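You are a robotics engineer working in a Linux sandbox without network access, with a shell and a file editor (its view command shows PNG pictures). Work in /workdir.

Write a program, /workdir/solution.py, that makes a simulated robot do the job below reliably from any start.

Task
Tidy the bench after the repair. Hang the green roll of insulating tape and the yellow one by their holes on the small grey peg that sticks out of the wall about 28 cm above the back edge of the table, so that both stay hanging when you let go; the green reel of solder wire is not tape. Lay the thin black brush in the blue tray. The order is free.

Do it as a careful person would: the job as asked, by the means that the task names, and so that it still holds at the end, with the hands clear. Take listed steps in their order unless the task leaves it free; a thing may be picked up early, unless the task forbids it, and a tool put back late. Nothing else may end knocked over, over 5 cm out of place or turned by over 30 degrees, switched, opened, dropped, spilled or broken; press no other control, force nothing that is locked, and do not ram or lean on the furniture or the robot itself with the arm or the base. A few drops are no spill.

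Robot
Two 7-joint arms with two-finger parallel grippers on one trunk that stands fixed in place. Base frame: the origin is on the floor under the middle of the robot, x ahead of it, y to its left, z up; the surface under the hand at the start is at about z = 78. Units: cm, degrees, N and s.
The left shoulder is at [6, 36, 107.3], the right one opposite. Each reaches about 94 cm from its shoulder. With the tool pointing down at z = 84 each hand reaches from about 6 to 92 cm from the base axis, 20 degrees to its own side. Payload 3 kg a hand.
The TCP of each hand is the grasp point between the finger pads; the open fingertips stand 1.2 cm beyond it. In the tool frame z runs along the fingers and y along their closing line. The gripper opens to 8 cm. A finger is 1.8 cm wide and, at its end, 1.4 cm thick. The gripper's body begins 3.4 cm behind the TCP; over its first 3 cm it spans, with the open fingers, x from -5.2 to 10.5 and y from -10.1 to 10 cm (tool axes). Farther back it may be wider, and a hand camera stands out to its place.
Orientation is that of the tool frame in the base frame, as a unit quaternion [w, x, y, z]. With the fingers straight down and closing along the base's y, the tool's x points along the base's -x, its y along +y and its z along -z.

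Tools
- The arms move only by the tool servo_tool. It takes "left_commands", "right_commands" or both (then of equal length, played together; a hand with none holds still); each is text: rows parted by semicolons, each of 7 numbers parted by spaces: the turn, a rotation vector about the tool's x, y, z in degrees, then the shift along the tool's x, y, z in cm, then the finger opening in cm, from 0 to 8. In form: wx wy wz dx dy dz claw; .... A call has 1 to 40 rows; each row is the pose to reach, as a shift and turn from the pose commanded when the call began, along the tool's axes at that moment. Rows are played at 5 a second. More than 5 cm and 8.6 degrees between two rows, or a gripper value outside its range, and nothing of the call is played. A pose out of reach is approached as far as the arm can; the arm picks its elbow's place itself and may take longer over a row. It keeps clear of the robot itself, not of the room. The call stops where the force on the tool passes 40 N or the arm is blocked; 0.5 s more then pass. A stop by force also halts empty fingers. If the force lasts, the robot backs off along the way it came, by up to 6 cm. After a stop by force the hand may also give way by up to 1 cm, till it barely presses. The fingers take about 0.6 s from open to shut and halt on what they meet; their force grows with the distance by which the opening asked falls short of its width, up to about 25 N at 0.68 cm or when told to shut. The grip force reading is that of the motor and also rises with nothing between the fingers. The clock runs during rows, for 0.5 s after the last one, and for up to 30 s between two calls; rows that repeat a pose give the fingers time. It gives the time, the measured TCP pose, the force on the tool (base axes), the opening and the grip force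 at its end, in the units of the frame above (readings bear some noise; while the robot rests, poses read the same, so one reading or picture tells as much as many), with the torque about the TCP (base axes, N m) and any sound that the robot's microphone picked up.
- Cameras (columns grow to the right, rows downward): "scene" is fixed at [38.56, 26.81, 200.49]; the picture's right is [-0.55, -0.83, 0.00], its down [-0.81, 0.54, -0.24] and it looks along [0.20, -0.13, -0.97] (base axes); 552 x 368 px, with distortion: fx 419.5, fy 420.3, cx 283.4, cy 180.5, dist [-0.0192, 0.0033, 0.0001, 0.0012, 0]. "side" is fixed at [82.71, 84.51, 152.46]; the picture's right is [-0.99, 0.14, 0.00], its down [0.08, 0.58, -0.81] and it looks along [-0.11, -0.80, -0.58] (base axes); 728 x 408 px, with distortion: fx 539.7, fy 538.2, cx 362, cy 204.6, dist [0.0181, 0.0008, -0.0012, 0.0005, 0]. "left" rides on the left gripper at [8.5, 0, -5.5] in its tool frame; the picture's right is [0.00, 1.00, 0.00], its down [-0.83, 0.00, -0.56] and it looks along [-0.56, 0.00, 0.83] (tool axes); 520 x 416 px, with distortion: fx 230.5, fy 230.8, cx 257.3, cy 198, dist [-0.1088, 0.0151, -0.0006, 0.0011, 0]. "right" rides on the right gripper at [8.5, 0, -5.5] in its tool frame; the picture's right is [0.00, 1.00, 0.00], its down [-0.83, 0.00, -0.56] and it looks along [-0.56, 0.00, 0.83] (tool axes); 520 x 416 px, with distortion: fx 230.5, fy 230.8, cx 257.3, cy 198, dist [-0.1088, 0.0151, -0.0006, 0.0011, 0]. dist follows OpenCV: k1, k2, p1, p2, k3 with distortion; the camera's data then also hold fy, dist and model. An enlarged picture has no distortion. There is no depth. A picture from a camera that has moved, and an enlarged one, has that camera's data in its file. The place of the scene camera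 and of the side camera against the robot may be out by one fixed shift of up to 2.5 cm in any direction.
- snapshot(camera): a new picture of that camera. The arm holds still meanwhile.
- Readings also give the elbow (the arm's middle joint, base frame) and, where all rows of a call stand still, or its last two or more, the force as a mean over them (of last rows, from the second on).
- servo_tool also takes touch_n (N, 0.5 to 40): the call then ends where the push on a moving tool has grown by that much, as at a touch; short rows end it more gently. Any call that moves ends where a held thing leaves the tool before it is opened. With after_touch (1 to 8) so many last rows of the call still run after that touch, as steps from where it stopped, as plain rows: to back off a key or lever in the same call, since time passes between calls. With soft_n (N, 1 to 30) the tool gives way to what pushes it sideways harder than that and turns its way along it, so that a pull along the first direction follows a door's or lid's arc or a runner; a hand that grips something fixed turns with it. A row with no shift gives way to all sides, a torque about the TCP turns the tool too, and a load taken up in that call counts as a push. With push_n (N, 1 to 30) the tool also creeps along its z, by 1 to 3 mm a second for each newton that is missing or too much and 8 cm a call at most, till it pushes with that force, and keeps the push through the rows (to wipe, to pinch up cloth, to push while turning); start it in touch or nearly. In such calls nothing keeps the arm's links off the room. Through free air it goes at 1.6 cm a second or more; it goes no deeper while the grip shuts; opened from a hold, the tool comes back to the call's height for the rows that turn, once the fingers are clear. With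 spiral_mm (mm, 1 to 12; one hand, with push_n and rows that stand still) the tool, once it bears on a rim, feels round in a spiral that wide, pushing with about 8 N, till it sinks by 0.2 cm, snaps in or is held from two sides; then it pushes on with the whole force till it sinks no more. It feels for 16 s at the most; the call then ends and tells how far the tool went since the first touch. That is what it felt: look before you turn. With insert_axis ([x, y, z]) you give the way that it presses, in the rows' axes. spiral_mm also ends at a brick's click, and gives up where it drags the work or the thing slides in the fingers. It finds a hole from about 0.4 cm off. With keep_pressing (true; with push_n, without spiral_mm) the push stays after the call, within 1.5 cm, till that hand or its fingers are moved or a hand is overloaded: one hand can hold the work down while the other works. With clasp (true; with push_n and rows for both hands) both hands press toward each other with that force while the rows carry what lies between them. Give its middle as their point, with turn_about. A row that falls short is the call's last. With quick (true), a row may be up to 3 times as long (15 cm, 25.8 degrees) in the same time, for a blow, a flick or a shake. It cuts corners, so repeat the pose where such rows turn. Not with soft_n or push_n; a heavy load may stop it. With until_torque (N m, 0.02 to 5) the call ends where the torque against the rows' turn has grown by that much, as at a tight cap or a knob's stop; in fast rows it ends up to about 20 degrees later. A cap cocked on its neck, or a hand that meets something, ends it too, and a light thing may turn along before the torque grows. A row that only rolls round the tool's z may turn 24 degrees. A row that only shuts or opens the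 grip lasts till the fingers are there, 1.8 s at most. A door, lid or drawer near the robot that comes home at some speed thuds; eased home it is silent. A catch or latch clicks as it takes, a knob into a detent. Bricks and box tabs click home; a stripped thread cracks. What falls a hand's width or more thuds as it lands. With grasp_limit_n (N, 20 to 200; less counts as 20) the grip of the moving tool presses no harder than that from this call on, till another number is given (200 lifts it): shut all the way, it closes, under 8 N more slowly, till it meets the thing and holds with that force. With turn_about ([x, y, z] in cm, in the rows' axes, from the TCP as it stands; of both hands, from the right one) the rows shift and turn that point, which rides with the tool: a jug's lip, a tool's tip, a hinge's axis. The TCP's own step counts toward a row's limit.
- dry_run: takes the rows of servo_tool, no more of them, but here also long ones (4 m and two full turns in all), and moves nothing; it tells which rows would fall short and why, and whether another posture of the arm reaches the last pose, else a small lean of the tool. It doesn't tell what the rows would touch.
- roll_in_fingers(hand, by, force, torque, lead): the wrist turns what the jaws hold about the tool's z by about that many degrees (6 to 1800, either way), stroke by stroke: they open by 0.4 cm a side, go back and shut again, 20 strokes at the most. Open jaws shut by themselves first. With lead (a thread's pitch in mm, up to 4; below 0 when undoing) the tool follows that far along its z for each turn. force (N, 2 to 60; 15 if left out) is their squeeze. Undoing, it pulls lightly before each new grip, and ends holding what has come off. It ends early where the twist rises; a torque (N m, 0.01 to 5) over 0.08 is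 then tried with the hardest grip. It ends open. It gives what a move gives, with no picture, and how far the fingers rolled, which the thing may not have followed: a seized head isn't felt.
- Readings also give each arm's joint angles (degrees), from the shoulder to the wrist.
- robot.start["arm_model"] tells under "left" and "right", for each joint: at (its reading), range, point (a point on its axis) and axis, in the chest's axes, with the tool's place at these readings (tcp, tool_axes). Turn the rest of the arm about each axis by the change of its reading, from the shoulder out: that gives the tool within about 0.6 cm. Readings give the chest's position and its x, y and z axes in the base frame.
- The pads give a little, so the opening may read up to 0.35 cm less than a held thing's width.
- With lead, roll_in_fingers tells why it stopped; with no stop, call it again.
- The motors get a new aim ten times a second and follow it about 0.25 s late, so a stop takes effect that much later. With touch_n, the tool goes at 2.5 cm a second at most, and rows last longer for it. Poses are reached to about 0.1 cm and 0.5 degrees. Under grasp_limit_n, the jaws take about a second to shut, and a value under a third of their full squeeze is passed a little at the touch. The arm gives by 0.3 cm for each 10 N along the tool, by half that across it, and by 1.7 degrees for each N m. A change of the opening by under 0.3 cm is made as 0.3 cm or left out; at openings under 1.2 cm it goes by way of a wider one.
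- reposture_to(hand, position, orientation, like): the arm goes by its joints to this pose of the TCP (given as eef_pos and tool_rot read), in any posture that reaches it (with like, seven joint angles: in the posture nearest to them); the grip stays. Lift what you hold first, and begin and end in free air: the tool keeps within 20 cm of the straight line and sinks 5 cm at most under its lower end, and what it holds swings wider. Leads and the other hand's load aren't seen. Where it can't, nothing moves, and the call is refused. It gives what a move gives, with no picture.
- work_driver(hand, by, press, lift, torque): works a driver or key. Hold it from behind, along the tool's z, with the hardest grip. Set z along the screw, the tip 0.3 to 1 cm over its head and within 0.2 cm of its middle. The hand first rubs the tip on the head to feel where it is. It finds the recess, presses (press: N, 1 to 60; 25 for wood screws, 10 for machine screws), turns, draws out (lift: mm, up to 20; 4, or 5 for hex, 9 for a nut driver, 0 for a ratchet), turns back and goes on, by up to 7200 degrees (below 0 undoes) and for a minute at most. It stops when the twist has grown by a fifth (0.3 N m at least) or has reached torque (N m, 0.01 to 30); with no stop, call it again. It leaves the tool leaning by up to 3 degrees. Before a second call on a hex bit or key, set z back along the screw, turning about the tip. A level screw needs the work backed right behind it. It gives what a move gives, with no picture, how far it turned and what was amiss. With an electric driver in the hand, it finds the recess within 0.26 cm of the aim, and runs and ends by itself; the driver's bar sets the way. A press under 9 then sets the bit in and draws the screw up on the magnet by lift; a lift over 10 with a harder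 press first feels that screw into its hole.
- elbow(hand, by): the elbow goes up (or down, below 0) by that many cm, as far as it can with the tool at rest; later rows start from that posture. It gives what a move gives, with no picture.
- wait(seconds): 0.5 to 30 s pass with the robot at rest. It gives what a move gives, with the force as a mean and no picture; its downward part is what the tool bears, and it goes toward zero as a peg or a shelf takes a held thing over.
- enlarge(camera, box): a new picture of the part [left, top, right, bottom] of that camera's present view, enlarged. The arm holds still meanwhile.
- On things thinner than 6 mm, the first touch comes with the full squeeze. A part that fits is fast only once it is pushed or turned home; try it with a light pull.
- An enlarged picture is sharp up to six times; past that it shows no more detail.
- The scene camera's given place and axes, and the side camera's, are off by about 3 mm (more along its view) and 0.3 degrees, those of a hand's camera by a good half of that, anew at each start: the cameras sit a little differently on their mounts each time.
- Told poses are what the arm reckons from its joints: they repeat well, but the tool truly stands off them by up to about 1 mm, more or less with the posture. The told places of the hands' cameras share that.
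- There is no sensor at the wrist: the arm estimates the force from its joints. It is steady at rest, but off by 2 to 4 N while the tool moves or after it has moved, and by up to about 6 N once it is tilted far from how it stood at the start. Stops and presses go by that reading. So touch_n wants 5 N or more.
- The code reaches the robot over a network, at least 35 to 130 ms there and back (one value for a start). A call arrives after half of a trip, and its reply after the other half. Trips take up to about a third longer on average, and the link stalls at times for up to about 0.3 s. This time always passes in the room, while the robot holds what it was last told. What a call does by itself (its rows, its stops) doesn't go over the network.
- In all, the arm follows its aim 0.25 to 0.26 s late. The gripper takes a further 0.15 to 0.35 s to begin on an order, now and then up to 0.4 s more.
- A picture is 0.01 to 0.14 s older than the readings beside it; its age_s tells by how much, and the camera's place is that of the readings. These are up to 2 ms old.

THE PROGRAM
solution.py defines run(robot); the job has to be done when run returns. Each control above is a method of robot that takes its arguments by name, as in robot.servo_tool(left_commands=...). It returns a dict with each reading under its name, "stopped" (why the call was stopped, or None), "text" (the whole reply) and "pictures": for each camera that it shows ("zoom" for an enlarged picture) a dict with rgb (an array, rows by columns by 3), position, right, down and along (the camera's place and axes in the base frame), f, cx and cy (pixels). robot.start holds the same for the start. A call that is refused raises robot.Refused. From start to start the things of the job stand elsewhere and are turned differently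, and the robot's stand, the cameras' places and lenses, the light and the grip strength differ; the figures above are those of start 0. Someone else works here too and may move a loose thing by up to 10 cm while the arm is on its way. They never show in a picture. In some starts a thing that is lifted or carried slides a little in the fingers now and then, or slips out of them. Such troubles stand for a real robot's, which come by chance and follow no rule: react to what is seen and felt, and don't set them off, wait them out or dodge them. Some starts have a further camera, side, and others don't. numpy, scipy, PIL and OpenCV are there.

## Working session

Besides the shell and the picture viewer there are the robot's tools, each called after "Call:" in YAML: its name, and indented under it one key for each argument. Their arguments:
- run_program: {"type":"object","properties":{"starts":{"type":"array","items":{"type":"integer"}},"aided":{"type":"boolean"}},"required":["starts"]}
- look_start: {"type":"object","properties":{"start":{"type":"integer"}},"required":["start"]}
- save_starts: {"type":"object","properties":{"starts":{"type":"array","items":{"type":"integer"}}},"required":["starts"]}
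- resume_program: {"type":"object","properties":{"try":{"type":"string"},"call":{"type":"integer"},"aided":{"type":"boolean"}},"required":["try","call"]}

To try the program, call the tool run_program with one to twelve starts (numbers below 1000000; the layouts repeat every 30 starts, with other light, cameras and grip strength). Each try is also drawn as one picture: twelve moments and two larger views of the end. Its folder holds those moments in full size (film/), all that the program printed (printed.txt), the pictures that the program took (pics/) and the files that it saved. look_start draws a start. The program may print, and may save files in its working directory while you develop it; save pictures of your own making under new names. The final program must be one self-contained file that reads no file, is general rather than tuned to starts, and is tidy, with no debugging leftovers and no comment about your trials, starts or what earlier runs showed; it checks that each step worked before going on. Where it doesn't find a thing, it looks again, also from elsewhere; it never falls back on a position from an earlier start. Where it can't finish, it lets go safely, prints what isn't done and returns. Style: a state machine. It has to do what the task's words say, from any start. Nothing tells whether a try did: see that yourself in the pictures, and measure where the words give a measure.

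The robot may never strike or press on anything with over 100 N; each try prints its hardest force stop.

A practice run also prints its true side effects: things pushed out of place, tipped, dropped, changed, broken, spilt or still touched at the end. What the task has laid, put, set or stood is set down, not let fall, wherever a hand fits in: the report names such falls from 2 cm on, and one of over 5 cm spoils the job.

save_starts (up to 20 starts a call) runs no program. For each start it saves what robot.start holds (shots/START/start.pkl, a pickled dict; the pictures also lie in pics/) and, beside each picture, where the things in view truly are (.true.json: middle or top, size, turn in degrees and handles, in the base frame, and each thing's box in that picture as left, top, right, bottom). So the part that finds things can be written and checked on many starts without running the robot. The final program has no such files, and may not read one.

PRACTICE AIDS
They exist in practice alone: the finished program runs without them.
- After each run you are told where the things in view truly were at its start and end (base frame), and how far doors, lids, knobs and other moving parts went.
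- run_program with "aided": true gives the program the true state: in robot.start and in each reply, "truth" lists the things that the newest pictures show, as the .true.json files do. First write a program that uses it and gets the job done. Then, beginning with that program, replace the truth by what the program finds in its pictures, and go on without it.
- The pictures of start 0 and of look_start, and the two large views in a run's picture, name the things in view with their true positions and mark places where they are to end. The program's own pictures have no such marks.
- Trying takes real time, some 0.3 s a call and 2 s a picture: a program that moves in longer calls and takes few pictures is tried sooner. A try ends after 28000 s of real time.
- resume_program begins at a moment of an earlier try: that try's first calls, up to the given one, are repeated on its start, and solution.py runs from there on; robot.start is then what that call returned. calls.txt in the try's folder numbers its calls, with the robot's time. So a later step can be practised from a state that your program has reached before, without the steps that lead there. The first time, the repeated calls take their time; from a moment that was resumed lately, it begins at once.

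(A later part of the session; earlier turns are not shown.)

Call:
run_program:
  starts: [20,21,22,23,24,25,26,27,28,29]

```text
start 20: the program ran to its end; ended at 184 s after 142 calls; force stops 0; side effects: none; picture: runs/023_start20/film.png
truly, at the start (base frame, cm): insulating tape middle [74.5, 16.5, 78.9], turned -90.0 degrees; tape peg top [101.0, 25.0, 106.5], turned -90.0 degrees; insulating tape middle [66.5, 16.0, 78.9], turned -90.0 degrees; anti-static brush middle [32.5, 1.2, 78.7], turned -124.0 degrees; parts tray top [32.0, -37.0, 78.3], turned 0.0 degrees; heating plate dial middle [48.6, 27.3, 81.1], turned to 0.0 degrees (shut 0.0, open 270.0); heating plate middle [56.0, 33.5, 81.5], turned -90.0 degrees; cell tester slider middle [52.3, 19.3, 80.7], slid to -0.0 (shut 0.0, open 0.4); cell tester middle [50.5, 16.5, 79.4], turned -90.0 degrees; polishing sponge middle [33.0, 45.0, 78.9]; green circuit board middle [49.5, 50.5, 78.1], turned -10.0 degrees; triple-a cell middle [57.8, 16.5, 78.9], turned -90.0 degrees; ultrasonic bath lid middle [57.6, 65.0, 90.1], turned to -0.0 degrees (shut 0.0, open 105.0); triple-a cell middle [59.5, 16.5, 78.9], turned -90.0 degrees; cell dish middle [59.5, 16.5, 78.7], turned -90.0 degrees; triple-a cell middle [61.2, 16.5, 78.9], turned -90.0 degrees
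truly, at the end (base frame, cm): insulating tape middle [102.3, 25.0, 104.7], turned -12.0 degrees; tape peg top [101.0, 25.0, 106.5], turned -90.0 degrees; insulating tape middle [100.2, 25.0, 104.9], turned 84.0 degrees; anti-static brush middle [37.2, -36.3, 79.1], turned 90.0 degrees; parts tray top [32.0, -37.0, 78.3], turned 0.0 degrees; ultrasonic bath lid middle [57.6, 65.0, 90.1], turned to -0.0 degrees (shut 0.0, open 105.0); heating plate middle [56.0, 33.5, 81.5], turned -90.0 degrees; charger start key middle [47.3, -46.3, 79.7], slid to -0.0 (shut 0.0, open 0.2); battery charger middle [53.5, -43.5, 79.9], turned -90.0 degrees; heating plate dial middle [48.6, 27.3, 81.1], turned to 0.0 degrees (shut 0.0, open 270.0); spare phone battery middle [50.0, -34.4, 78.2], turned -88.0 degrees; green circuit board middle [49.5, 50.5, 78.1], turned -10.0 degrees; soldering iron middle [62.4, -58.5, 82.1], turned 90.0 degrees; soldering iron lead middle [58.8, -52.6, 78.8]; polishing sponge middle [33.0, 45.0, 78.9]; spare phone battery middle [32.0, -42.0, 78.6], turned 2.0 degrees
truly, parts that move: heating plate dial turns from 0 (shut) to 270 (open) degrees: 0 at the start, 0 to 0 on the way, 0 at the end; cell tester slider slides from 0 (shut) to 4 (open) mm: -0 at the start, -0 to -0 on the way, -0 at the end; ultrasonic bath lid turns from 0 (shut) to 105 (open) degrees: -0 at the start, -0 to -0 on the way, -0 at the end; charger start key slides from 0 (shut) to 2 (open) mm: -0 at the start, -0 to -0 on the way, -0 at the end; spray bottle trigger turns from 0 (shut) to 20 (open) degrees: -0 at the start, -0 to -0 on the way, -0 at the end; press crank turns from 0 (shut) to 1440 (open) degrees: 0 at the start, 0 to 0 on the way, 0 at the end; press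 platen slides from 0 (shut) to 24 (open) mm: 0 at the start, 0 to 0 on the way, 0 at the end; label printer key slides from 0 (shut) to 2 (open) mm: -0 at the start, -0 to -0 on the way, -0 at the end

start 21: the program ran to its end; ended at 203 s after 166 calls; force stops 0; side effects: none; picture: runs/023_start21/film.png
truly, at the start (base frame, cm): insulating tape middle [74.5, 16.5, 78.9], turned -90.0 degrees; tape peg top [101.0, 25.0, 106.5], turned -90.0 degrees; insulating tape middle [66.5, 16.0, 78.9], turned -90.0 degrees; anti-static brush middle [31.4, -7.4, 78.7], turned -137.0 degrees; parts tray top [32.0, -37.0, 78.3], turned 0.0 degrees; heating plate middle [56.0, 33.5, 81.5], turned -90.0 degrees; heating plate dial middle [48.6, 27.3, 81.1], turned to 0.0 degrees (shut 0.0, open 270.0); cell tester slider middle [52.3, 19.3, 80.7], slid to -0.0 (shut 0.0, open 0.4); press crank middle [81.5, 49.9, 90.2], turned to 0.0 degrees (shut 0.0, open 1440.0); spray bottle trigger middle [92.5, 40.6, 100.5], turned to -0.0 degrees (shut 0.0, open 20.0); ultrasonic bath lid middle [57.6, 65.0, 90.1], turned to -0.0 degrees (shut 0.0, open 105.0); triple-a cell middle [57.8, 16.5, 78.9], turned -90.0 degrees; triple-a cell middle [59.5, 16.5, 78.9], turned -90.0 degrees; triple-a cell middle [61.2, 16.5, 78.9], turned -90.0 degrees; cell tester middle [50.5, 16.5, 79.4], turned -90.0 degrees; cell dish middle [59.5, 16.5, 78.7], turned -90.0 degrees
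truly, at the end (base frame, cm): insulating tape middle [102.9, 25.0, 104.7], turned 15.0 degrees; tape peg top [101.0, 25.0, 106.5], turned -90.0 degrees; insulating tape middle [100.7, 25.0, 104.9], turned -77.0 degrees; anti-static brush middle [37.2, -35.1, 79.1], turned -90.0 degrees; parts tray top [32.0, -37.0, 78.3], turned 0.0 degrees; ultrasonic bath lid middle [57.6, 65.0, 90.1], turned to -0.0 degrees (shut 0.0, open 105.0); heating plate middle [56.0, 33.5, 81.5], turned -90.0 degrees; charger start key middle [47.3, -46.3, 79.7], slid to -0.0 (shut 0.0, open 0.2); battery charger middle [53.5, -43.5, 79.9], turned -90.0 degrees; heating plate dial middle [48.6, 27.3, 81.1], turned to 0.0 degrees (shut 0.0, open 270.0); spare phone battery middle [50.0, -34.4, 78.2], turned -88.0 degrees; green circuit board middle [49.5, 50.5, 78.1], turned -10.0 degrees; soldering iron middle [62.4, -58.5, 82.1], turned 90.0 degrees; polishing sponge middle [33.0, 45.0, 78.9]; soldering iron lead middle [58.8, -52.6, 78.8]; spare phone battery middle [32.0, -42.0, 78.6], turned 2.0 degrees
truly, parts that move: heating plate dial turns from 0 (shut) to 270 (open) degrees: 0 at the start, 0 to 0 on the way, 0 at the end; cell tester slider slides from 0 (shut) to 4 (open) mm: -0 at the start, -0 to -0 on the way, -0 at the end; press crank turns from 0 (shut) to 1440 (open) degrees: 0 at the start, 0 to 0 on the way, 0 at the end; spray bottle trigger turns from 0 (shut) to 20 (open) degrees: -0 at the start, -0 to -0 on the way, -0 at the end; ultrasonic bath lid turns from 0 (shut) to 105 (open) degrees: -0 at the start, -0 to -0 on the way, -0 at the end; charger start key slides from 0 (shut) to 2 (open) mm: -0 at the start, -0 to -0 on the way, -0 at the end; press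 platen slides from 0 (shut) to 24 (open) mm: 0 at the start, 0 to 0 on the way, 0 at the end; label printer key slides from 0 (shut) to 2 (open) mm: -0 at the start, -0 to -0 on the way, -0 at the end
Setback with the yellow roll: stopped in row 5 (left hand): the held thing left the tool.

start 22: the program ran to its end; ended at 227 s after 175 calls; force stops 0; side effects: none; picture: runs/023_start22/film.png
truly, at the start (base frame, cm): insulating tape middle [74.5, 21.5, 78.9], turned -90.0 degrees; tape peg top [101.0, 30.0, 106.5], turned -90.0 degrees; insulating tape middle [66.5, 21.0, 78.9], turned -90.0 degrees; anti-static brush middle [40.2, 16.5, 78.7], turned -115.0 degrees; parts tray top [32.0, -32.0, 78.3], turned 0.0 degrees; heating plate dial middle [48.6, 32.3, 81.1], turned to 0.0 degrees (shut 0.0, open 270.0); heating plate middle [56.0, 38.5, 81.5], turned -90.0 degrees; cell tester slider middle [52.3, 24.4, 80.7], slid to -0.0 (shut 0.0, open 0.4); yellow and red screwdriver middle [58.8, -4.3, 80.8], turned -75.0 degrees; remote number three key middle [56.0, -7.6, 79.7], slid to -0.0 (shut 0.0, open 0.1); remote number six key middle [54.9, -7.7, 79.7], slid to -0.0 (shut 0.0, open 0.1); remote text key middle [57.3, -7.4, 79.7], slid to -0.0 (shut 0.0, open 0.1); remote number nine key middle [53.8, -7.8, 79.7], slid to -0.0 (shut 0.0, open 0.1); remote last key middle [52.7, -8.0, 79.7], slid to -0.0 (shut 0.0, open 0.1); remote channel down key middle [58.5, -7.2, 79.7], slid to -0.0 (shut 0.0, open 0.1); remote number two key middle [55.9, -6.0, 79.7], slid to -0.0 (shut 0.0, open 0.1)
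truly, at the end (base frame, cm): insulating tape middle [102.1, 30.1, 104.7], turned 80.0 degrees; tape peg top [101.0, 30.0, 106.5], turned -90.0 degrees; insulating tape middle [100.0, 30.0, 104.9], turned 20.0 degrees; anti-static brush middle [37.4, -30.8, 79.1], turned -90.0 degrees; parts tray top [32.0, -32.0, 78.3], turned 0.0 degrees; heating plate middle [56.0, 38.5, 81.5], turned -90.0 degrees; heating plate dial middle [48.6, 32.3, 81.1], turned to 0.0 degrees (shut 0.0, open 270.0); charger start key middle [47.3, -41.3, 79.7], slid to -0.0 (shut 0.0, open 0.2); battery charger middle [53.5, -38.5, 79.9], turned -90.0 degrees; soldering iron middle [62.4, -53.5, 82.1], turned 90.0 degrees; soldering iron lead middle [58.8, -47.6, 78.8]; cell tester slider middle [52.3, 24.4, 80.7], slid to -0.0 (shut 0.0, open 0.4); spare phone battery middle [50.0, -29.4, 78.2], turned -88.0 degrees; polishing sponge middle [33.0, 50.0, 78.9]; spare phone battery middle [32.0, -37.0, 78.6], turned 2.0 degrees; soldering iron stand middle [60.9, -53.5, 80.8], turned 90.0 degrees
truly, parts that move: heating plate dial turns from 0 (shut) to 270 (open) degrees: 0 at the start, 0 to 0 on the way, 0 at the end; cell tester slider slides from 0 (shut) to 4 (open) mm: -0 at the start, -0 to -0 on the way, -0 at the end; remote number three key slides from 0 (shut) to 1 (open) mm: -0 at the start, -0 to -0 on the way, -0 at the end; remote number six key slides from 0 (shut) to 1 (open) mm: -0 at the start, -0 to -0 on the way, -0 at the end; remote text key slides from 0 (shut) to 1 (open) mm: -0 at the start, -0 to -0 on the way, -0 at the end; remote number nine key slides from 0 (shut) to 1 (open) mm: -0 at the start, -0 to -0 on the way, -0 at the end; remote last key slides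 from 0 (shut) to 1 (open) mm: -0 at the start, -0 to -0 on the way, -0 at the end; remote channel down key slides from 0 (shut) to 1 (open) mm: -0 at the start, -0 to -0 on the way, -0 at the end
Setback with the brush: it is not seen to lie where it did.

start 23: the program ran to its end; ended at 187 s after 142 calls; force stops 0; side effects: none; picture: runs/023_start23/film.png
truly, at the start (base frame, cm): insulating tape middle [74.5, 11.5, 78.9], turned -90.0 degrees; tape peg top [101.0, 20.0, 106.5], turned -90.0 degrees; insulating tape middle [66.5, 11.0, 78.9], turned -90.0 degrees; anti-static brush middle [40.7, -14.4, 78.7], turned 165.0 degrees; parts tray top [32.0, -42.0, 78.3], turned 0.0 degrees; heating plate dial middle [48.6, 22.3, 81.1], turned to 0.0 degrees (shut 0.0, open 270.0); cell tester slider middle [52.3, 14.4, 80.7], slid to -0.0 (shut 0.0, open 0.4); heating plate middle [56.0, 28.5, 81.5], turned -90.0 degrees; cell tester middle [50.5, 11.5, 79.4], turned -90.0 degrees; triple-a cell middle [57.8, 11.5, 78.9], turned -90.0 degrees; triple-a cell middle [59.5, 11.5, 78.9], turned -90.0 degrees; triple-a cell middle [61.2, 11.5, 78.9], turned -90.0 degrees; cell dish middle [59.5, 11.5, 78.7], turned -90.0 degrees; yellow and red screwdriver middle [58.8, -14.3, 80.8], turned -75.0 degrees; glue spreader middle [56.8, -31.1, 78.6], turned -88.0 degrees; remote number nine key middle [53.8, -17.8, 79.7], slid to -0.0 (shut 0.0, open 0.1)
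truly, at the end (base frame, cm): insulating tape middle [101.8, 20.0, 104.7], turned 83.0 degrees; tape peg top [101.0, 20.0, 106.5], turned -90.0 degrees; insulating tape middle [99.7, 20.0, 104.9], turned 83.0 degrees; anti-static brush middle [37.4, -41.5, 79.1], turned 90.0 degrees; parts tray top [32.0, -42.0, 78.3], turned 0.0 degrees; ultrasonic bath lid middle [57.6, 60.0, 90.1], turned to -0.0 degrees (shut 0.0, open 105.0); battery charger middle [53.5, -48.5, 79.9], turned -90.0 degrees; heating plate middle [56.0, 28.5, 81.5], turned -90.0 degrees; charger start key middle [47.3, -51.3, 79.7], slid to -0.0 (shut 0.0, open 0.2); spare phone battery middle [50.0, -39.4, 78.2], turned -88.0 degrees; green circuit board middle [49.5, 45.5, 78.1], turned -10.0 degrees; glue spreader middle [56.8, -31.1, 78.6], turned -88.0 degrees; heating plate dial middle [48.6, 22.3, 81.1], turned to 0.0 degrees (shut 0.0, open 270.0); ultrasonic bath middle [58.0, 60.0, 83.8], turned -90.0 degrees; mobile phone middle [49.7, -27.6, 78.4], turned 2.0 degrees; polishing sponge middle [33.0, 40.0, 78.9]
truly, parts that move: heating plate dial turns from 0 (shut) to 270 (open) degrees: 0 at the start, 0 to 0 on the way, 0 at the end; cell tester slider slides from 0 (shut) to 4 (open) mm: -0 at the start, -0 to -0 on the way, -0 at the end; remote number nine key slides from 0 (shut) to 1 (open) mm: -0 at the start, -0 to -0 on the way, -0 at the end; charger start key slides from 0 (shut) to 2 (open) mm: -0 at the start, -0 to -0 on the way, -0 at the end; spray bottle trigger turns from 0 (shut) to 20 (open) degrees: -0 at the start, -0 to -0 on the way, -0 at the end; press crank turns from 0 (shut) to 1440 (open) degrees: 0 at the start, 0 to 0 on the way, 0 at the end;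 ultrasonic bath lid turns from 0 (shut) to 105 (open) degrees: -0 at the start, -0 to -0 on the way, -0 at the end; press platen slides from 0 (shut) to 24 (open) mm: 0 at the start, 0 to 0 on the way, 0 at the end

start 24: the program ran to its end; ended at 189 s after 142 calls; force stops 0; side effects: none; picture: runs/023_start24/film.png
truly, at the start (base frame, cm): insulating tape middle [74.4, 19.3, 78.9], turned 176.0 degrees; tape peg top [101.0, 25.0, 106.5], turned -90.0 degrees; insulating tape middle [66.5, 16.0, 78.9], turned -90.0 degrees; anti-static brush middle [31.4, 11.6, 78.7], turned 22.0 degrees; parts tray top [32.0, -37.0, 78.3], turned 0.0 degrees; heating plate middle [56.0, 33.5, 81.5], turned -90.0 degrees; heating plate dial middle [48.6, 27.3, 81.1], turned to 0.0 degrees (shut 0.0, open 270.0); yellow and red screwdriver middle [58.8, -9.3, 80.8], turned -75.0 degrees
truly, at the end (base frame, cm): insulating tape middle [102.3, 24.9, 104.7], turned -87.0 degrees; tape peg top [101.0, 25.0, 106.5], turned -90.0 degrees; insulating tape middle [100.1, 25.0, 104.9], turned 78.0 degrees; anti-static brush middle [36.9, -34.5, 79.1], turned 90.0 degrees; parts tray top [32.0, -37.0, 78.3], turned 0.0 degrees; heating plate middle [56.0, 33.5, 81.5], turned -90.0 degrees; charger start key middle [47.3, -46.3, 79.7], slid to -0.0 (shut 0.0, open 0.2); battery charger middle [53.5, -43.5, 79.9], turned -90.0 degrees; heating plate dial middle [48.6, 27.3, 81.1], turned to 0.0 degrees (shut 0.0, open 270.0); spare phone battery middle [50.0, -34.4, 78.2], turned -88.0 degrees; green circuit board middle [49.5, 50.5, 78.1], turned -10.0 degrees; soldering iron middle [62.4, -58.5, 82.1], turned 90.0 degrees; polishing sponge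 middle [33.0, 45.0, 78.9]; soldering iron lead middle [58.8, -52.6, 78.8]; spare phone battery middle [32.0, -42.0, 78.6], turned 2.0 degrees; parts tray middle [32.0, -37.0, 80.0], turned 0.0 degrees
truly, parts that move: heating plate dial turns from 0 (shut) to 270 (open) degrees: 0 at the start, 0 to 0 on the way, 0 at the end; spray bottle trigger turns from 0 (shut) to 20 (open) degrees: -0 at the start, -0 to -0 on the way, -0 at the end; press crank turns from 0 (shut) to 1440 (open) degrees: 0 at the start, 0 to 0 on the way, 0 at the end; press platen slides from 0 (shut) to 24 (open) mm: 0 at the start, 0 to 0 on the way, 0 at the end; label printer key slides from 0 (shut) to 2 (open) mm: -0 at the start, -0 to -0 on the way, -0 at the end; cell tester slider slides from 0 (shut) to 4 (open) mm: -0 at the start, -0 to -0 on the way, -0 at the end; ultrasonic bath lid turns from 0 (shut) to 105 (open) degrees: -0 at the start, -0 to -0 on the way, -0 at the end; remote last key slides from 0 (shut) to 1 (open) mm: -0 at the start, -0 to -0 on the way, -0 at the end

start 25: the program ran to its end; ended at 183 s after 147 calls; force stops 0; side effects: none; picture: runs/023_start25/film.png
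truly, at the start (base frame, cm): insulating tape middle [74.7, 24.9, 78.9], turned -90.0 degrees; tape peg top [101.0, 35.0, 106.5], turned -90.0 degrees; insulating tape middle [66.5, 26.0, 78.9], turned -90.0 degrees; anti-static brush middle [34.4, 1.6, 78.7], turned -152.0 degrees; parts tray top [32.0, -27.0, 78.3], turned 0.0 degrees; brown leather phone sleeve middle [66.6, -14.5, 78.2], turned -102.0 degrees; hot-air gun middle [74.9, -5.6, 79.4], turned -90.0 degrees; yellow and red screwdriver middle [58.8, 0.7, 80.8], turned -75.0 degrees; glue spreader middle [56.8, -16.1, 78.6], turned -88.0 degrees; remote play key middle [64.2, -1.9, 79.7], slid to -0.0 (shut 0.0, open 0.1); remote record key middle [66.2, -1.3, 79.7], slid to -0.0 (shut 0.0, open 0.1); remote exit key middle [61.5, -2.2, 79.7], slid to -0.0 (shut 0.0, open 0.1); remote right arrow key middle [62.8, -1.4, 79.7], slid to -0.0 (shut 0.0, open 0.1); screen glue pot middle [66.5, -25.5, 78.6], turned -90.0 degrees; remote up arrow key middle [63.7, -0.3, 79.7], slid to -0.0 (shut 0.0, open 0.1); remote ok key middle [62.6, -0.4, 79.7], slid to -0.0 (shut 0.0, open 0.1)
truly, at the end (base frame, cm): insulating tape middle [102.5, 35.0, 104.7], turned -11.0 degrees; tape peg top [101.0, 35.0, 106.5], turned -90.0 degrees; insulating tape middle [100.2, 35.0, 104.9], turned 13.0 degrees; anti-static brush middle [37.1, -24.9, 79.1], turned -90.0 degrees; parts tray top [32.0, -27.0, 78.3], turned 0.0 degrees; heating plate dial middle [48.6, 37.3, 81.1], turned to 0.0 degrees (shut 0.0, open 270.0); heating plate middle [56.0, 43.5, 81.5], turned -90.0 degrees; soldering iron middle [62.4, -48.5, 82.1], turned 90.0 degrees; charger start key middle [47.3, -36.3, 79.7], slid to -0.0 (shut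 0.0, open 0.2); cell tester slider middle [52.3, 29.3, 80.7], slid to -0.0 (shut 0.0, open 0.4); battery charger middle [53.5, -33.5, 79.9], turned -90.0 degrees; soldering iron lead middle [58.8, -42.6, 78.8]; cell tester middle [50.5, 26.5, 79.4], turned -90.0 degrees; soldering iron stand middle [60.8, -48.5, 80.8], turned 90.0 degrees; triple-a cell middle [57.8, 26.5, 78.9], turned -90.0 degrees; spare phone battery middle [50.0, -24.4, 78.2], turned -88.0 degrees
truly, parts that move: remote play key slides from 0 (shut) to 1 (open) mm: -0 at the start, -0 to -0 on the way, -0 at the end; remote record key slides from 0 (shut) to 1 (open) mm: -0 at the start, -0 to -0 on the way, -0 at the end; remote exit key slides from 0 (shut) to 1 (open) mm: -0 at the start, -0 to -0 on the way, -0 at the end; remote right arrow key slides from 0 (shut) to 1 (open) mm: -0 at the start, -0 to -0 on the way, -0 at the end; remote up arrow key slides from 0 (shut) to 1 (open) mm: -0 at the start, -0 to -0 on the way, -0 at the end; remote ok key slides from 0 (shut) to 1 (open) mm: -0 at the start, -0 to -0 on the way, -0 at the end; charger start key slides from 0 (shut) to 2 (open) mm: -0 at the start, -0 to -0 on the way, -0 at the end; heating plate dial turns from 0 (shut) to 270 (open) degrees: 0 at the start, 0 to 0 on the way, 0 at the end

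start 26: the program ran to its end; ended at 193 s after 151 calls; force stops 0; side effects: none; picture: runs/023_start26/film.png
truly, at the start (base frame, cm): insulating tape middle [74.5, 16.5, 78.9], turned -90.0 degrees; tape peg top [101.0, 25.0, 106.5], turned -90.0 degrees; insulating tape middle [66.5, 16.0, 78.9], turned -90.0 degrees; anti-static brush middle [36.9, -7.4, 78.7], turned -7.0 degrees; parts tray top [32.0, -37.0, 78.3], turned 0.0 degrees; heating plate middle [56.0, 33.5, 81.5], turned -90.0 degrees; yellow and red screwdriver middle [58.8, -9.3, 80.8], turned -75.0 degrees; heating plate dial middle [48.6, 27.3, 81.1], turned to 0.0 degrees (shut 0.0, open 270.0); remote exit key middle [61.5, -12.2, 79.7], slid to -0.0 (shut 0.0, open 0.1); remote play key middle [64.2, -11.9, 79.7], slid to -0.0 (shut 0.0, open 0.1); remote right arrow key middle [62.8, -11.4, 79.7], slid to -0.0 (shut 0.0, open 0.1); remote channel down key middle [58.5, -12.3, 79.7], slid to -0.0 (shut 0.0, open 0.1); remote ok key middle [62.6, -10.4, 79.7], slid to -0.0 (shut 0.0, open 0.1); remote down arrow key middle [61.6, -10.5, 79.7], slid to -0.0 (shut 0.0, open 0.1); remote up arrow key middle [63.7, -10.3, 79.7], slid to -0.0 (shut 0.0, open 0.1); remote text key middle [57.2, -12.4, 79.7], slid to -0.0 (shut 0.0, open 0.1)
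truly, at the end (base frame, cm): insulating tape middle [102.2, 25.0, 104.7], turned 82.0 degrees; tape peg top [101.0, 25.0, 106.5], turned -90.0 degrees; insulating tape middle [100.0, 25.0, 104.9], turned 78.0 degrees; anti-static brush middle [37.1, -35.4, 79.1], turned -90.0 degrees; parts tray top [32.0, -37.0, 78.3], turned 0.0 degrees; ultrasonic bath lid middle [57.6, 65.0, 90.1], turned to -0.0 degrees (shut 0.0, open 105.0); heating plate middle [56.0, 33.5, 81.5], turned -90.0 degrees; charger start key middle [47.3, -46.3, 79.7], slid to -0.0 (shut 0.0, open 0.2); battery charger middle [53.5, -43.5, 79.9], turned -90.0 degrees; heating plate dial middle [48.6, 27.3, 81.1], turned to 0.0 degrees (shut 0.0, open 270.0); spare phone battery middle [50.0, -34.4, 78.2], turned -88.0 degrees; green circuit board middle [49.5, 50.5, 78.1], turned -10.0 degrees; soldering iron middle [62.4, -58.5, 82.1], turned 90.0 degrees; polishing sponge middle [33.0, 45.0, 78.9]; soldering iron lead middle [58.8, -52.6, 78.8]; spare phone battery middle [32.0, -42.0, 78.6], turned 2.0 degrees
truly, parts that move: heating plate dial turns from 0 (shut) to 270 (open) degrees: 0 at the start, 0 to 0 on the way, 0 at the end; remote exit key slides from 0 (shut) to 1 (open) mm: -0 at the start, -0 to -0 on the way, -0 at the end; remote play key slides from 0 (shut) to 1 (open) mm: -0 at the start, -0 to -0 on the way, -0 at the end; remote right arrow key slides from 0 (shut) to 1 (open) mm: -0 at the start, -0 to -0 on the way, -0 at the end; remote channel down key slides from 0 (shut) to 1 (open) mm: -0 at the start, -0 to -0 on the way, -0 at the end; remote ok key slides from 0 (shut) to 1 (open) mm: -0 at the start, -0 to -0 on the way, -0 at the end; remote down arrow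 key slides from 0 (shut) to 1 (open) mm: -0 at the start, -0 to -0 on the way, -0 at the end; remote up arrow key slides from 0 (shut) to 1 (open) mm: -0 at the start, -0 to -0 on the way, -0 at the end

start 27: the program ran to its end; ended at 806 s after 642 calls; force stops 0; side effects: none; picture: runs/023_start27/film.png
truly, at the start (base frame, cm): insulating tape middle [75.0, 15.7, 78.9], turned -91.0 degrees; tape peg top [101.0, 25.0, 106.5], turned -90.0 degrees; insulating tape middle [66.5, 16.0, 78.9], turned -90.0 degrees; anti-static brush middle [19.5, -22.3, 78.7], turned 93.0 degrees; parts tray top [32.0, -37.0, 78.3], turned 0.0 degrees; yellow and red screwdriver middle [58.8, -9.3, 80.8], turned -75.0 degrees; heating plate middle [56.0, 33.5, 81.5], turned -90.0 degrees; heating plate dial middle [48.6, 27.3, 81.1], turned to 0.0 degrees (shut 0.0, open 270.0); cell tester slider middle [52.3, 19.3, 80.7], slid to -0.0 (shut 0.0, open 0.4); remote number three key middle [56.0, -12.6, 79.7], slid to -0.0 (shut 0.0, open 0.1); remote number six key middle [54.9, -12.7, 79.7], slid to -0.0 (shut 0.0, open 0.1); remote channel down key middle [58.5, -12.3, 79.7], slid to -0.0 (shut 0.0, open 0.1); remote number nine key middle [53.8, -12.8, 79.7], slid to -0.0 (shut 0.0, open 0.1); remote last key middle [52.7, -13.0, 79.7], slid to -0.0 (shut 0.0, open 0.1); remote number two key middle [55.9, -11.0, 79.7], slid to -0.0 (shut 0.0, open 0.1); remote exit key middle [61.5, -12.2, 79.7], slid to -0.0 (shut 0.0, open 0.1)
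truly, at the end (base frame, cm): insulating tape middle [102.8, 25.0, 104.7], turned -81.0 degrees; tape peg top [101.0, 25.0, 106.5], turned -90.0 degrees; insulating tape middle [100.5, 25.0, 104.8], turned -14.0 degrees; anti-static brush middle [19.5, -22.3, 78.7], turned 93.0 degrees; parts tray top [32.0, -37.0, 78.3], turned 0.0 degrees; ultrasonic bath lid middle [57.6, 65.0, 90.1], turned to -0.0 degrees (shut 0.0, open 105.0); heating plate middle [56.0, 33.5, 81.5], turned -90.0 degrees; charger start key middle [47.3, -46.3, 79.7], slid to -0.0 (shut 0.0, open 0.2); battery charger middle [53.5, -43.5, 79.9], turned -90.0 degrees; heating plate dial middle [48.6, 27.3, 81.1], turned to 0.0 degrees (shut 0.0, open 270.0); spare phone battery middle [50.0, -34.4, 78.2], turned -88.0 degrees; green circuit board middle [49.5, 50.5, 78.1], turned -10.0 degrees; soldering iron middle [62.4, -58.5, 82.1], turned 90.0 degrees; polishing sponge middle [33.0, 45.0, 78.9]; soldering iron lead middle [58.8, -52.6, 78.8]; spare phone battery middle [32.0, -42.0, 78.6], turned 2.0 degrees
truly, parts that move: heating plate dial turns from 0 (shut) to 270 (open) degrees: 0 at the start, 0 to 0 on the way, 0 at the end; cell tester slider slides from 0 (shut) to 4 (open) mm: -0 at the start, -0 to -0 on the way, -0 at the end; remote number three key slides from 0 (shut) to 1 (open) mm: -0 at the start, -0 to -0 on the way, -0 at the end; remote number six key slides from 0 (shut) to 1 (open) mm: -0 at the start, -0 to -0 on the way, -0 at the end; remote channel down key slides from 0 (shut) to 1 (open) mm: -0 at the start, -0 to -0 on the way, -0 at the end; remote number nine key slides from 0 (shut) to 1 (open) mm: -0 at the start, -0 to -0 on the way, -0 at the end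; remote last key slides from 0 (shut) to 1 (open) mm: -0 at the start, -0 to -0 on the way, -0 at the end; remote number two key slides from 0 (shut) to 1 (open) mm: -0 at the start, -0 to -0 on the way, -0 at the end
Setback with the green roll: it is not seen to lie where it did.
Setback with the brush: it is not in sight.
Setback with the brush: it is not in sight.
Setback with the brush: it is not in sight.
Not done: the brush is not put away (it is not in sight).

start 28: the program ran to its end; ended at 204 s after 162 calls; force stops 0; side effects: none; picture: runs/023_start28/film.png
truly, at the start (base frame, cm): insulating tape middle [74.5, 16.5, 78.9], turned -90.0 degrees; tape peg top [101.0, 25.0, 106.5], turned -90.0 degrees; insulating tape middle [66.5, 16.0, 78.9], turned -90.0 degrees; anti-static brush middle [29.6, -3.3, 78.7], turned -147.0 degrees; parts tray top [32.0, -37.0, 78.3], turned 0.0 degrees; heating plate middle [56.0, 33.5, 81.5], turned -90.0 degrees; heating plate dial middle [48.6, 27.3, 81.1], turned to 0.0 degrees (shut 0.0, open 270.0); spray bottle trigger middle [92.5, 40.6, 100.5], turned to -0.0 degrees (shut 0.0, open 20.0); cell tester slider middle [52.3, 19.3, 80.7], slid to -0.0 (shut 0.0, open 0.4); press crank middle [81.5, 49.9, 90.2], turned to 0.0 degrees (shut 0.0, open 1440.0); triple-a cell middle [57.8, 16.5, 78.9], turned -90.0 degrees; triple-a cell middle [59.5, 16.5, 78.9], turned -90.0 degrees; triple-a cell middle [61.2, 16.5, 78.9], turned -90.0 degrees; cell dish middle [59.5, 16.5, 78.7], turned -90.0 degrees; cell tester middle [50.5, 16.5, 79.4], turned -90.0 degrees; yellow and red screwdriver middle [58.8, -9.3, 80.8], turned -75.0 degrees
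truly, at the end (base frame, cm): insulating tape middle [102.3, 25.0, 104.7], turned -88.0 degrees; tape peg top [101.0, 25.0, 106.5], turned -90.0 degrees; insulating tape middle [100.1, 25.0, 104.9], turned 76.0 degrees; anti-static brush middle [37.4, -36.0, 79.1], turned -90.0 degrees; parts tray top [32.0, -37.0, 78.3], turned 0.0 degrees; ultrasonic bath lid middle [57.6, 65.0, 90.1], turned to -0.0 degrees (shut 0.0, open 105.0); heating plate middle [56.0, 33.5, 81.5], turned -90.0 degrees; charger start key middle [47.3, -46.3, 79.7], slid to -0.0 (shut 0.0, open 0.2); battery charger middle [53.5, -43.5, 79.9], turned -90.0 degrees; heating plate dial middle [48.6, 27.3, 81.1], turned to 0.0 degrees (shut 0.0, open 270.0); spare phone battery middle [50.0, -34.4, 78.2], turned -88.0 degrees; soldering iron middle [62.4, -58.5, 82.1], turned 90.0 degrees; polishing sponge middle [33.0, 45.0, 78.9]; soldering iron lead middle [58.8, -52.6, 78.8]; spare phone battery middle [32.0, -42.0, 78.6], turned 2.0 degrees; parts tray middle [32.0, -37.0, 80.0], turned 0.0 degrees
truly, parts that move: heating plate dial turns from 0 (shut) to 270 (open) degrees: 0 at the start, 0 to 0 on the way, 0 at the end; spray bottle trigger turns from 0 (shut) to 20 (open) degrees: -0 at the start, -0 to -0 on the way, -0 at the end; cell tester slider slides from 0 (shut) to 4 (open) mm: -0 at the start, -0 to -0 on the way, -0 at the end; press crank turns from 0 (shut) to 1440 (open) degrees: 0 at the start, 0 to 0 on the way, 0 at the end; charger start key slides from 0 (shut) to 2 (open) mm: -0 at the start, -0 to -0 on the way, -0 at the end; press platen slides from 0 (shut) to 24 (open) mm: 0 at the start, 0 to 0 on the way, 0 at the end; label printer key slides from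 0 (shut) to 2 (open) mm: -0 at the start, -0 to -0 on the way, -0 at the end; remote power key slides from 0 (shut) to 1 (open) mm: -0 at the start, -0 to -0 on the way, -0 at the end
Setback with the green roll: it is not seen to lie where it did.

start 29: the program ran to its end; ended at 187 s after 143 calls; force stops 0; side effects: none; picture: runs/023_start29/film.png
truly, at the start (base frame, cm): insulating tape middle [74.5, 16.5, 78.9], turned -90.0 degrees; tape peg top [101.0, 25.0, 106.5], turned -90.0 degrees; insulating tape middle [66.5, 16.0, 78.9], turned -90.0 degrees; anti-static brush middle [29.5, -0.1, 78.7], turned 86.0 degrees; parts tray top [32.0, -37.0, 78.3], turned 0.0 degrees; heating plate middle [56.0, 33.5, 81.5], turned -90.0 degrees; heating plate dial middle [48.6, 27.3, 81.1], turned to 0.0 degrees (shut 0.0, open 270.0); cell tester slider middle [52.3, 19.3, 80.7], slid to -0.0 (shut 0.0, open 0.4); cell tester middle [50.5, 16.5, 79.4], turned -90.0 degrees; triple-a cell middle [57.8, 16.5, 78.9], turned -90.0 degrees; triple-a cell middle [59.5, 16.5, 78.9], turned -90.0 degrees; triple-a cell middle [61.2, 16.5, 78.9], turned -90.0 degrees; cell dish middle [59.5, 16.5, 78.7], turned -90.0 degrees; ultrasonic bath lid middle [57.6, 65.0, 90.1], turned to -0.0 degrees (shut 0.0, open 105.0); green circuit board middle [49.5, 50.5, 78.1], turned -10.0 degrees
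truly, at the end (base frame, cm): insulating tape middle [102.5, 25.0, 104.7], turned -85.0 degrees; tape peg top [101.0, 25.0, 106.5], turned -90.0 degrees; insulating tape middle [100.1, 24.9, 104.9], turned 44.0 degrees; anti-static brush middle [37.1, -35.3, 79.1], turned -90.0 degrees; parts tray top [32.0, -37.0, 78.3], turned 0.0 degrees; ultrasonic bath lid middle [57.6, 65.0, 90.1], turned to -0.0 degrees (shut 0.0, open 105.0); heating plate middle [56.0, 33.5, 81.5], turned -90.0 degrees; charger start key middle [47.3, -46.3, 79.7], slid to -0.0 (shut 0.0, open 0.2); battery charger middle [53.5, -43.5, 79.9], turned -90.0 degrees; spare phone battery middle [50.0, -34.4, 78.2], turned -88.0 degrees; green circuit board middle [49.5, 50.5, 78.1], turned -10.0 degrees; soldering iron middle [62.4, -58.5, 82.1], turned 90.0 degrees; polishing sponge middle [33.0, 45.0, 78.9]; soldering iron lead middle [58.8, -52.6, 78.8]; spare phone battery middle [32.0, -42.0, 78.6], turned 2.0 degrees; parts tray middle [32.0, -37.0, 80.0], turned 0.0 degrees
truly, parts that move: heating plate dial turns from 0 (shut) to 270 (open) degrees: 0 at the start, 0 to 0 on the way, 0 at the end; cell tester slider slides from 0 (shut) to 4 (open) mm: -0 at the start, -0 to -0 on the way, -0 at the end; ultrasonic bath lid turns from 0 (shut) to 105 (open) degrees: -0 at the start, -0 to -0 on the way, -0 at the end; charger start key slides from 0 (shut) to 2 (open) mm: -0 at the start, -0 to -0 on the way, -0 at the end; spray bottle trigger turns from 0 (shut) to 20 (open) degrees: -0 at the start, -0 to -0 on the way, -0 at the end; press crank turns from 0 (shut) to 1440 (open) degrees: 0 at the start, 0 to 0 on the way, 0 at the end; press platen slides from 0 (shut) to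 24 (open) mm: 0 at the start, 0 to 0 on the way, 0 at the end; label printer key slides from 0 (shut) to 2 (open) mm: -0 at the start, -0 to -0 on the way, -0 at the end
```

```bash
cd /workdir; ls; ls runs | tail -30; ls runs/023_start27 runs/023_start27/pics; cat runs/023_start27/printed.txt; md5sum solution.py dev/final_v2.py
```

```text
dev
pics
runs
shots
solution.py
start0
view
020_start1
020_start12
020_start15
020_start33
020_start36
020_start39
020_start41
020_start8
021_start60
021_start62
021_start64
021_start65
021_start67
021_start73
021_start74
021_start76
021_start78
021_start79
022_start105
022_start108
023_start20
023_start21
023_start22
023_start23
023_start24
023_start25
023_start26
023_start27
023_start28
023_start29
runs/023_start27:
calls.txt
film
film.png
pics
printed.txt
solution.py

runs/023_start27/pics:
000_left.json
000_left.png
000_right.json
000_right.png
000_scene.json
000_scene.png
000_side.json
000_side.png
003_left.json
003_left.png
006_left.json
006_left.png
007_zoom.json
007_zoom.png
009_left.json
009_left.png
010_zoom.json
010_zoom.png
013_left.json
013_left.png
014_zoom.json
014_zoom.png
016_left.json
016_left.png
017_zoom.json
017_zoom.png
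021_left.json
021_left.png
023_left.json
023_left.png
025_left.json
025_left.png
027_left.json
027_left.png
030_left.json
030_left.png
032_left.json
032_left.png
037_left.json
037_left.png
040_left.json
040_left.png
044_left.json
044_left.png
047_left.json
047_left.png
049_left.json
049_left.png
051_left.json
051_left.png
053_left.json
053_left.png
055_left.json
055_left.png
060_left.json
060_left.png
063_left.json
063_left.png
066_left.json
066_left.png
073_left.json
073_left.png
077_left.json
077_left.png
087_left.json
087_left.png
088_zoom.json
088_zoom.png
092_left.json
092_left.png
094_left.json
094_left.png
096_left.json
096_left.png
098_left.json
098_left.png
101_left.json
101_left.png
103_left.json
103_left.png
108_left.json
108_left.png
111_left.json
111_left.png
114_left.json
114_left.png
120_left.json
120_left.png
125_left.json
125_left.png
134_left.json
134_left.png
135_zoom.json
135_zoom.png
140_right.json
140_right.png
142_right.json
142_right.png
144_right.json
144_right.png
146_right.json
146_right.png
149_right.json
149_right.png
151_right.json
151_right.png
153_right.json
153_right.png
154_zoom.json
154_zoom.png
155_zoom.json
155_zoom.png
157_zoom.json
157_zoom.png
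158_zoom.json
158_zoom.png
160_right.json
160_right.png
162_right.json
162_right.png
164_right.json
164_right.png
166_right.json
166_right.png
169_right.json
169_right.png
172_right.json
172_right.png
173_zoom.json
173_zoom.png
175_right.json
175_right.png
176_zoom.json
176_zoom.png
178_right.json
178_right.png
179_zoom.json
179_zoom.png
181_right.json
181_right.png
182_zoom.json
182_zoom.png
184_zoom.json
184_zoom.png
185_zoom.json
185_zoom.png
186_zoom.json
186_zoom.png
188_right.json
188_right.png
190_right.json
190_right.png
192_right.json
192_right.png
194_right.json
194_right.png
196_right.json
196_right.png
199_right.json
199_right.png
200_zoom.json
200_zoom.png
202_right.json
202_right.png
203_zoom.json
203_zoom.png
205_right.json
205_right.png
206_zoom.json
206_zoom.png
209_right.json
209_right.png
210_zoom.json
210_zoom.png
211_zoom.json
211_zoom.png
212_zoom.json
212_zoom.png
213_zoom.json
213_zoom.png
215_right.json
215_right.png
216_zoom.json
216_zoom.png
217_zoom.json
217_zoom.png
218_zoom.json
218_zoom.png
219_zoom.json
219_zoom.png
221_right.json
221_right.png
223_right.json
223_right.png
225_right.json
225_right.png
227_right.json
227_right.png
230_right.json
230_right.png
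232_right.json
232_right.png
233_zoom.json
233_zoom.png
236_right.json
236_right.png
237_zoom.json
237_zoom.png
239_right.json
239_right.png
240_zoom.json
240_zoom.png
242_right.json
242_right.png
243_zoom.json
243_zoom.png
244_zoom.json
244_zoom.png
245_zoom.json
245_zoom.png
246_zoom.json
246_zoom.png
249_right.json
249_right.png
250_zoom.json
250_zoom.png
251_zoom.json
251_zoom.png
252_zoom.json
252_zoom.png
253_zoom.json
253_zoom.png
255_right.json
255_right.png
257_right.json
257_right.png
259_right.json
259_right.png
261_right.json
261_right.png
263_right.json
263_right.png
266_right.json
266_right.png
267_zoom.json
267_zoom.png
269_right.json
269_right.png
270_zoom.json
270_zoom.png
272_right.json
272_right.png
273_zoom.json
273_zoom.png
275_scene.json
275_scene.png
276_zoom.json
276_zoom.png
277_zoom.json
277_zoom.png
278_zoom.json
278_zoom.png
279_zoom.json
279_zoom.png
281_right.json
281_right.png
283_right.json
283_right.png
285_right.json
285_right.png
287_right.json
287_right.png
289_right.json
289_right.png
292_right.json
292_right.png
293_zoom.json
293_zoom.png
295_right.json
295_right.png
296_zoom.json
296_zoom.png
298_right.json
298_right.png
299_zoom.json
299_zoom.png
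301_side.json
301_side.png
302_zoom.json
302_zoom.png
303_zoom.json
303_zoom.png
304_zoom.json
304_zoom.png
305_zoom.json
305_zoom.png
308_right.json
308_right.png
310_right.json
310_right.png
312_right.json
312_right.png
314_right.json
314_right.png
316_right.json
316_right.png
318_right.json
318_right.png
319_zoom.json
319_zoom.png
321_right.json
321_right.png
323_zoom.json
323_zoom.png
325_right.json
325_right.png
326_zoom.json
326_zoom.png
328_right.json
328_right.png
330_right.json
330_right.png
332_right.json
332_right.png
334_right.json
334_right.png
336_right.json
336_right.png
338_right.json
338_right.png
341_right.json
341_right.png
342_zoom.json
342_zoom.png
343_zoom.json
343_zoom.png
344_zoom.json
344_zoom.png
345_zoom.json
345_zoom.png
347_right.json
347_right.png
349_right.json
349_right.png
351_right.json
351_right.png
353_right.json
353_right.png
355_right.json
355_right.png
358_right.json
358_right.png
359_zoom.json
359_zoom.png
361_right.json
361_right.png
362_zoom.json
362_zoom.png
364_right.json
364_right.png
365_zoom.json
365_zoom.png
367_right.json
367_right.png
368_zoom.json
368_zoom.png
369_zoom.json
369_zoom.png
370_zoom.json
370_zoom.png
371_zoom.json
371_zoom.png
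373_right.json
373_right.png
375_right.json
375_right.png
377_right.json
377_right.png
379_right.json
379_right.png
382_right.json
382_right.png
384_right.json
384_right.png
385_zoom.json
385_zoom.png
387_right.json
387_right.png
388_zoom.json
388_zoom.png
390_right.json
390_right.png
391_zoom.json
391_zoom.png
394_right.json
394_right.png
395_zoom.json
395_zoom.png
396_zoom.json
396_zoom.png
397_zoom.json
397_zoom.png
398_zoom.json
398_zoom.png
400_right.json
400_right.png
401_zoom.json
401_zoom.png
402_zoom.json
402_zoom.png
403_zoom.json
403_zoom.png
404_zoom.json
404_zoom.png
406_right.json
406_right.png
408_right.json
408_right.png
410_right.json
410_right.png
412_right.json
412_right.png
414_right.json
414_right.png
417_right.json
417_right.png
418_zoom.json
418_zoom.png
420_right.json
420_right.png
421_zoom.json
421_zoom.png
423_right.json
423_right.png
424_zoom.json
424_zoom.png
426_right.json
426_right.png
427_zoom.json
427_zoom.png
428_zoom.json
428_zoom.png
429_zoom.json
429_zoom.png
430_zoom.json
430_zoom.png
432_right.json
432_right.png
433_zoom.json
433_zoom.png
434_zoom.json
434_zoom.png
435_zoom.json
435_zoom.png
436_zoom.json
436_zoom.png
438_right.json
438_right.png
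440_right.json
440_right.png
443_right.json
443_right.png
445_right.json
445_right.png
447_right.json
447_right.png
449_right.json
449_right.png
450_zoom.json
450_zoom.png
452_right.json
452_right.png
453_zoom.json
453_zoom.png
455_right.json
455_right.png
456_zoom.json
456_zoom.png
459_scene.json
459_scene.png
460_zoom.json
460_zoom.png
461_zoom.json
461_zoom.png
462_zoom.json
462_zoom.png
463_zoom.json
463_zoom.png
465_right.json
465_right.png
467_right.json
467_right.png
469_right.json
469_right.png
471_right.json
471_right.png
473_right.json
473_right.png
475_right.json
475_right.png
476_zoom.json
476_zoom.png
478_right.json
478_right.png
479_zoom.json
479_zoom.png
482_right.json
482_right.png
483_zoom.json
483_zoom.png
485_side.json
485_side.png
486_zoom.json
486_zoom.png
487_zoom.json
487_zoom.png
488_zoom.json
488_zoom.png
489_zoom.json
489_zoom.png
491_right.json
491_right.png
493_right.json
493_right.png
495_right.json
495_right.png
497_right.json
497_right.png
499_right.json
499_right.png
502_right.json
502_right.png
503_zoom.json
503_zoom.png
505_right.json
505_right.png
506_zoom.json
506_zoom.png
508_right.json
508_right.png
509_zoom.json
509_zoom.png
511_right.json
511_right.png
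513_right.json
513_right.png
515_right.json
515_right.png
517_right.json
517_right.png
519_right.json
519_right.png
521_right.json
521_right.png
523_right.json
523_right.png
524_zoom.json
524_zoom.png
525_zoom.json
525_zoom.png
526_zoom.json
526_zoom.png
528_zoom.json
528_zoom.png
530_right.json
530_right.png
532_right.json
532_right.png
534_right.json
534_right.png
536_right.json
536_right.png
538_right.json
538_right.png
540_right.json
540_right.png
541_zoom.json
541_zoom.png
543_right.json
543_right.png
544_zoom.json
544_zoom.png
546_right.json
546_right.png
547_zoom.json
547_zoom.png
549_right.json
549_right.png
550_zoom.json
550_zoom.png
551_zoom.json
551_zoom.png
552_zoom.json
552_zoom.png
553_zoom.json
553_zoom.png
556_right.json
556_right.png
558_right.json
558_right.png
560_right.json
560_right.png
562_right.json
562_right.png
564_right.json
564_right.png
566_right.json
566_right.png
567_zoom.json
567_zoom.png
569_right.json
569_right.png
570_zoom.json
570_zoom.png
572_right.json
572_right.png
573_zoom.json
573_zoom.png
575_right.json
575_right.png
576_zoom.json
576_zoom.png
577_zoom.json
577_zoom.png
578_zoom.json
578_zoom.png
579_zoom.json
579_zoom.png
582_right.json
582_right.png
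583_zoom.json
583_zoom.png
584_zoom.json
584_zoom.png
585_zoom.json
585_zoom.png
586_zoom.json
586_zoom.png
588_right.json
588_right.png
590_right.json
590_right.png
592_right.json
592_right.png
594_right.json
594_right.png
596_right.json
596_right.png
598_right.json
598_right.png
599_zoom.json
599_zoom.png
601_right.json
601_right.png
602_zoom.json
602_zoom.png
604_right.json
604_right.png
605_zoom.json
605_zoom.png
607_right.json
607_right.png
608_zoom.json
608_zoom.png
609_zoom.json
609_zoom.png
610_zoom.json
610_zoom.png
611_zoom.json
611_zoom.png
614_right.json
614_right.png
615_zoom.json
615_zoom.png
616_zoom.json
616_zoom.png
617_zoom.json
617_zoom.png
618_zoom.json
618_zoom.png
620_right.json
620_right.png
622_right.json
622_right.png
624_right.json
624_right.png
626_right.json
626_right.png
628_right.json
628_right.png
630_right.json
630_right.png
631_zoom.json
631_zoom.png
633_right.json
633_right.png
634_zoom.json
634_zoom.png
636_right.json
636_right.png
637_zoom.json
637_zoom.png
639_scene.json
639_scene.png
640_zoom.json
640_zoom.png
641_zoom.json
641_zoom.png
642_zoom.json
642_zoom.png
643_zoom.json
643_zoom.png
645_right.json
645_right.png
647_right.json
647_right.png
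649_right.json
649_right.png
651_right.json
651_right.png
653_right.json
653_right.png
655_right.json
655_right.png
656_zoom.json
656_zoom.png
658_right.json
658_right.png
659_zoom.json
659_zoom.png
661_right.json
661_right.png
662_zoom.json
662_zoom.png
664_side.json
664_side.png
665_zoom.json
665_zoom.png
666_zoom.json
666_zoom.png
667_zoom.json
667_zoom.png
668_zoom.json
668_zoom.png
671_right.json
671_right.png
673_right.json
673_right.png
675_right.json
675_right.png
677_right.json
677_right.png
679_right.json
679_right.png
681_right.json
681_right.png
682_zoom.json
682_zoom.png
684_right.json
684_right.png
685_zoom.json
685_zoom.png
687_right.json
687_right.png
688_zoom.json
688_zoom.png
Setback with the green roll: it is not seen to lie where it did.
Setback with the brush: it is not in sight.
Setback with the brush: it is not in sight.
Setback with the brush: it is not in sight.
Not done: the brush is not put away (it is not in sight).
f62f6e8cbba4ec9539a72daeb4c64f82  solution.py
f62f6e8cbba4ec9539a72daeb4c64f82  dev/final_v2.py
```

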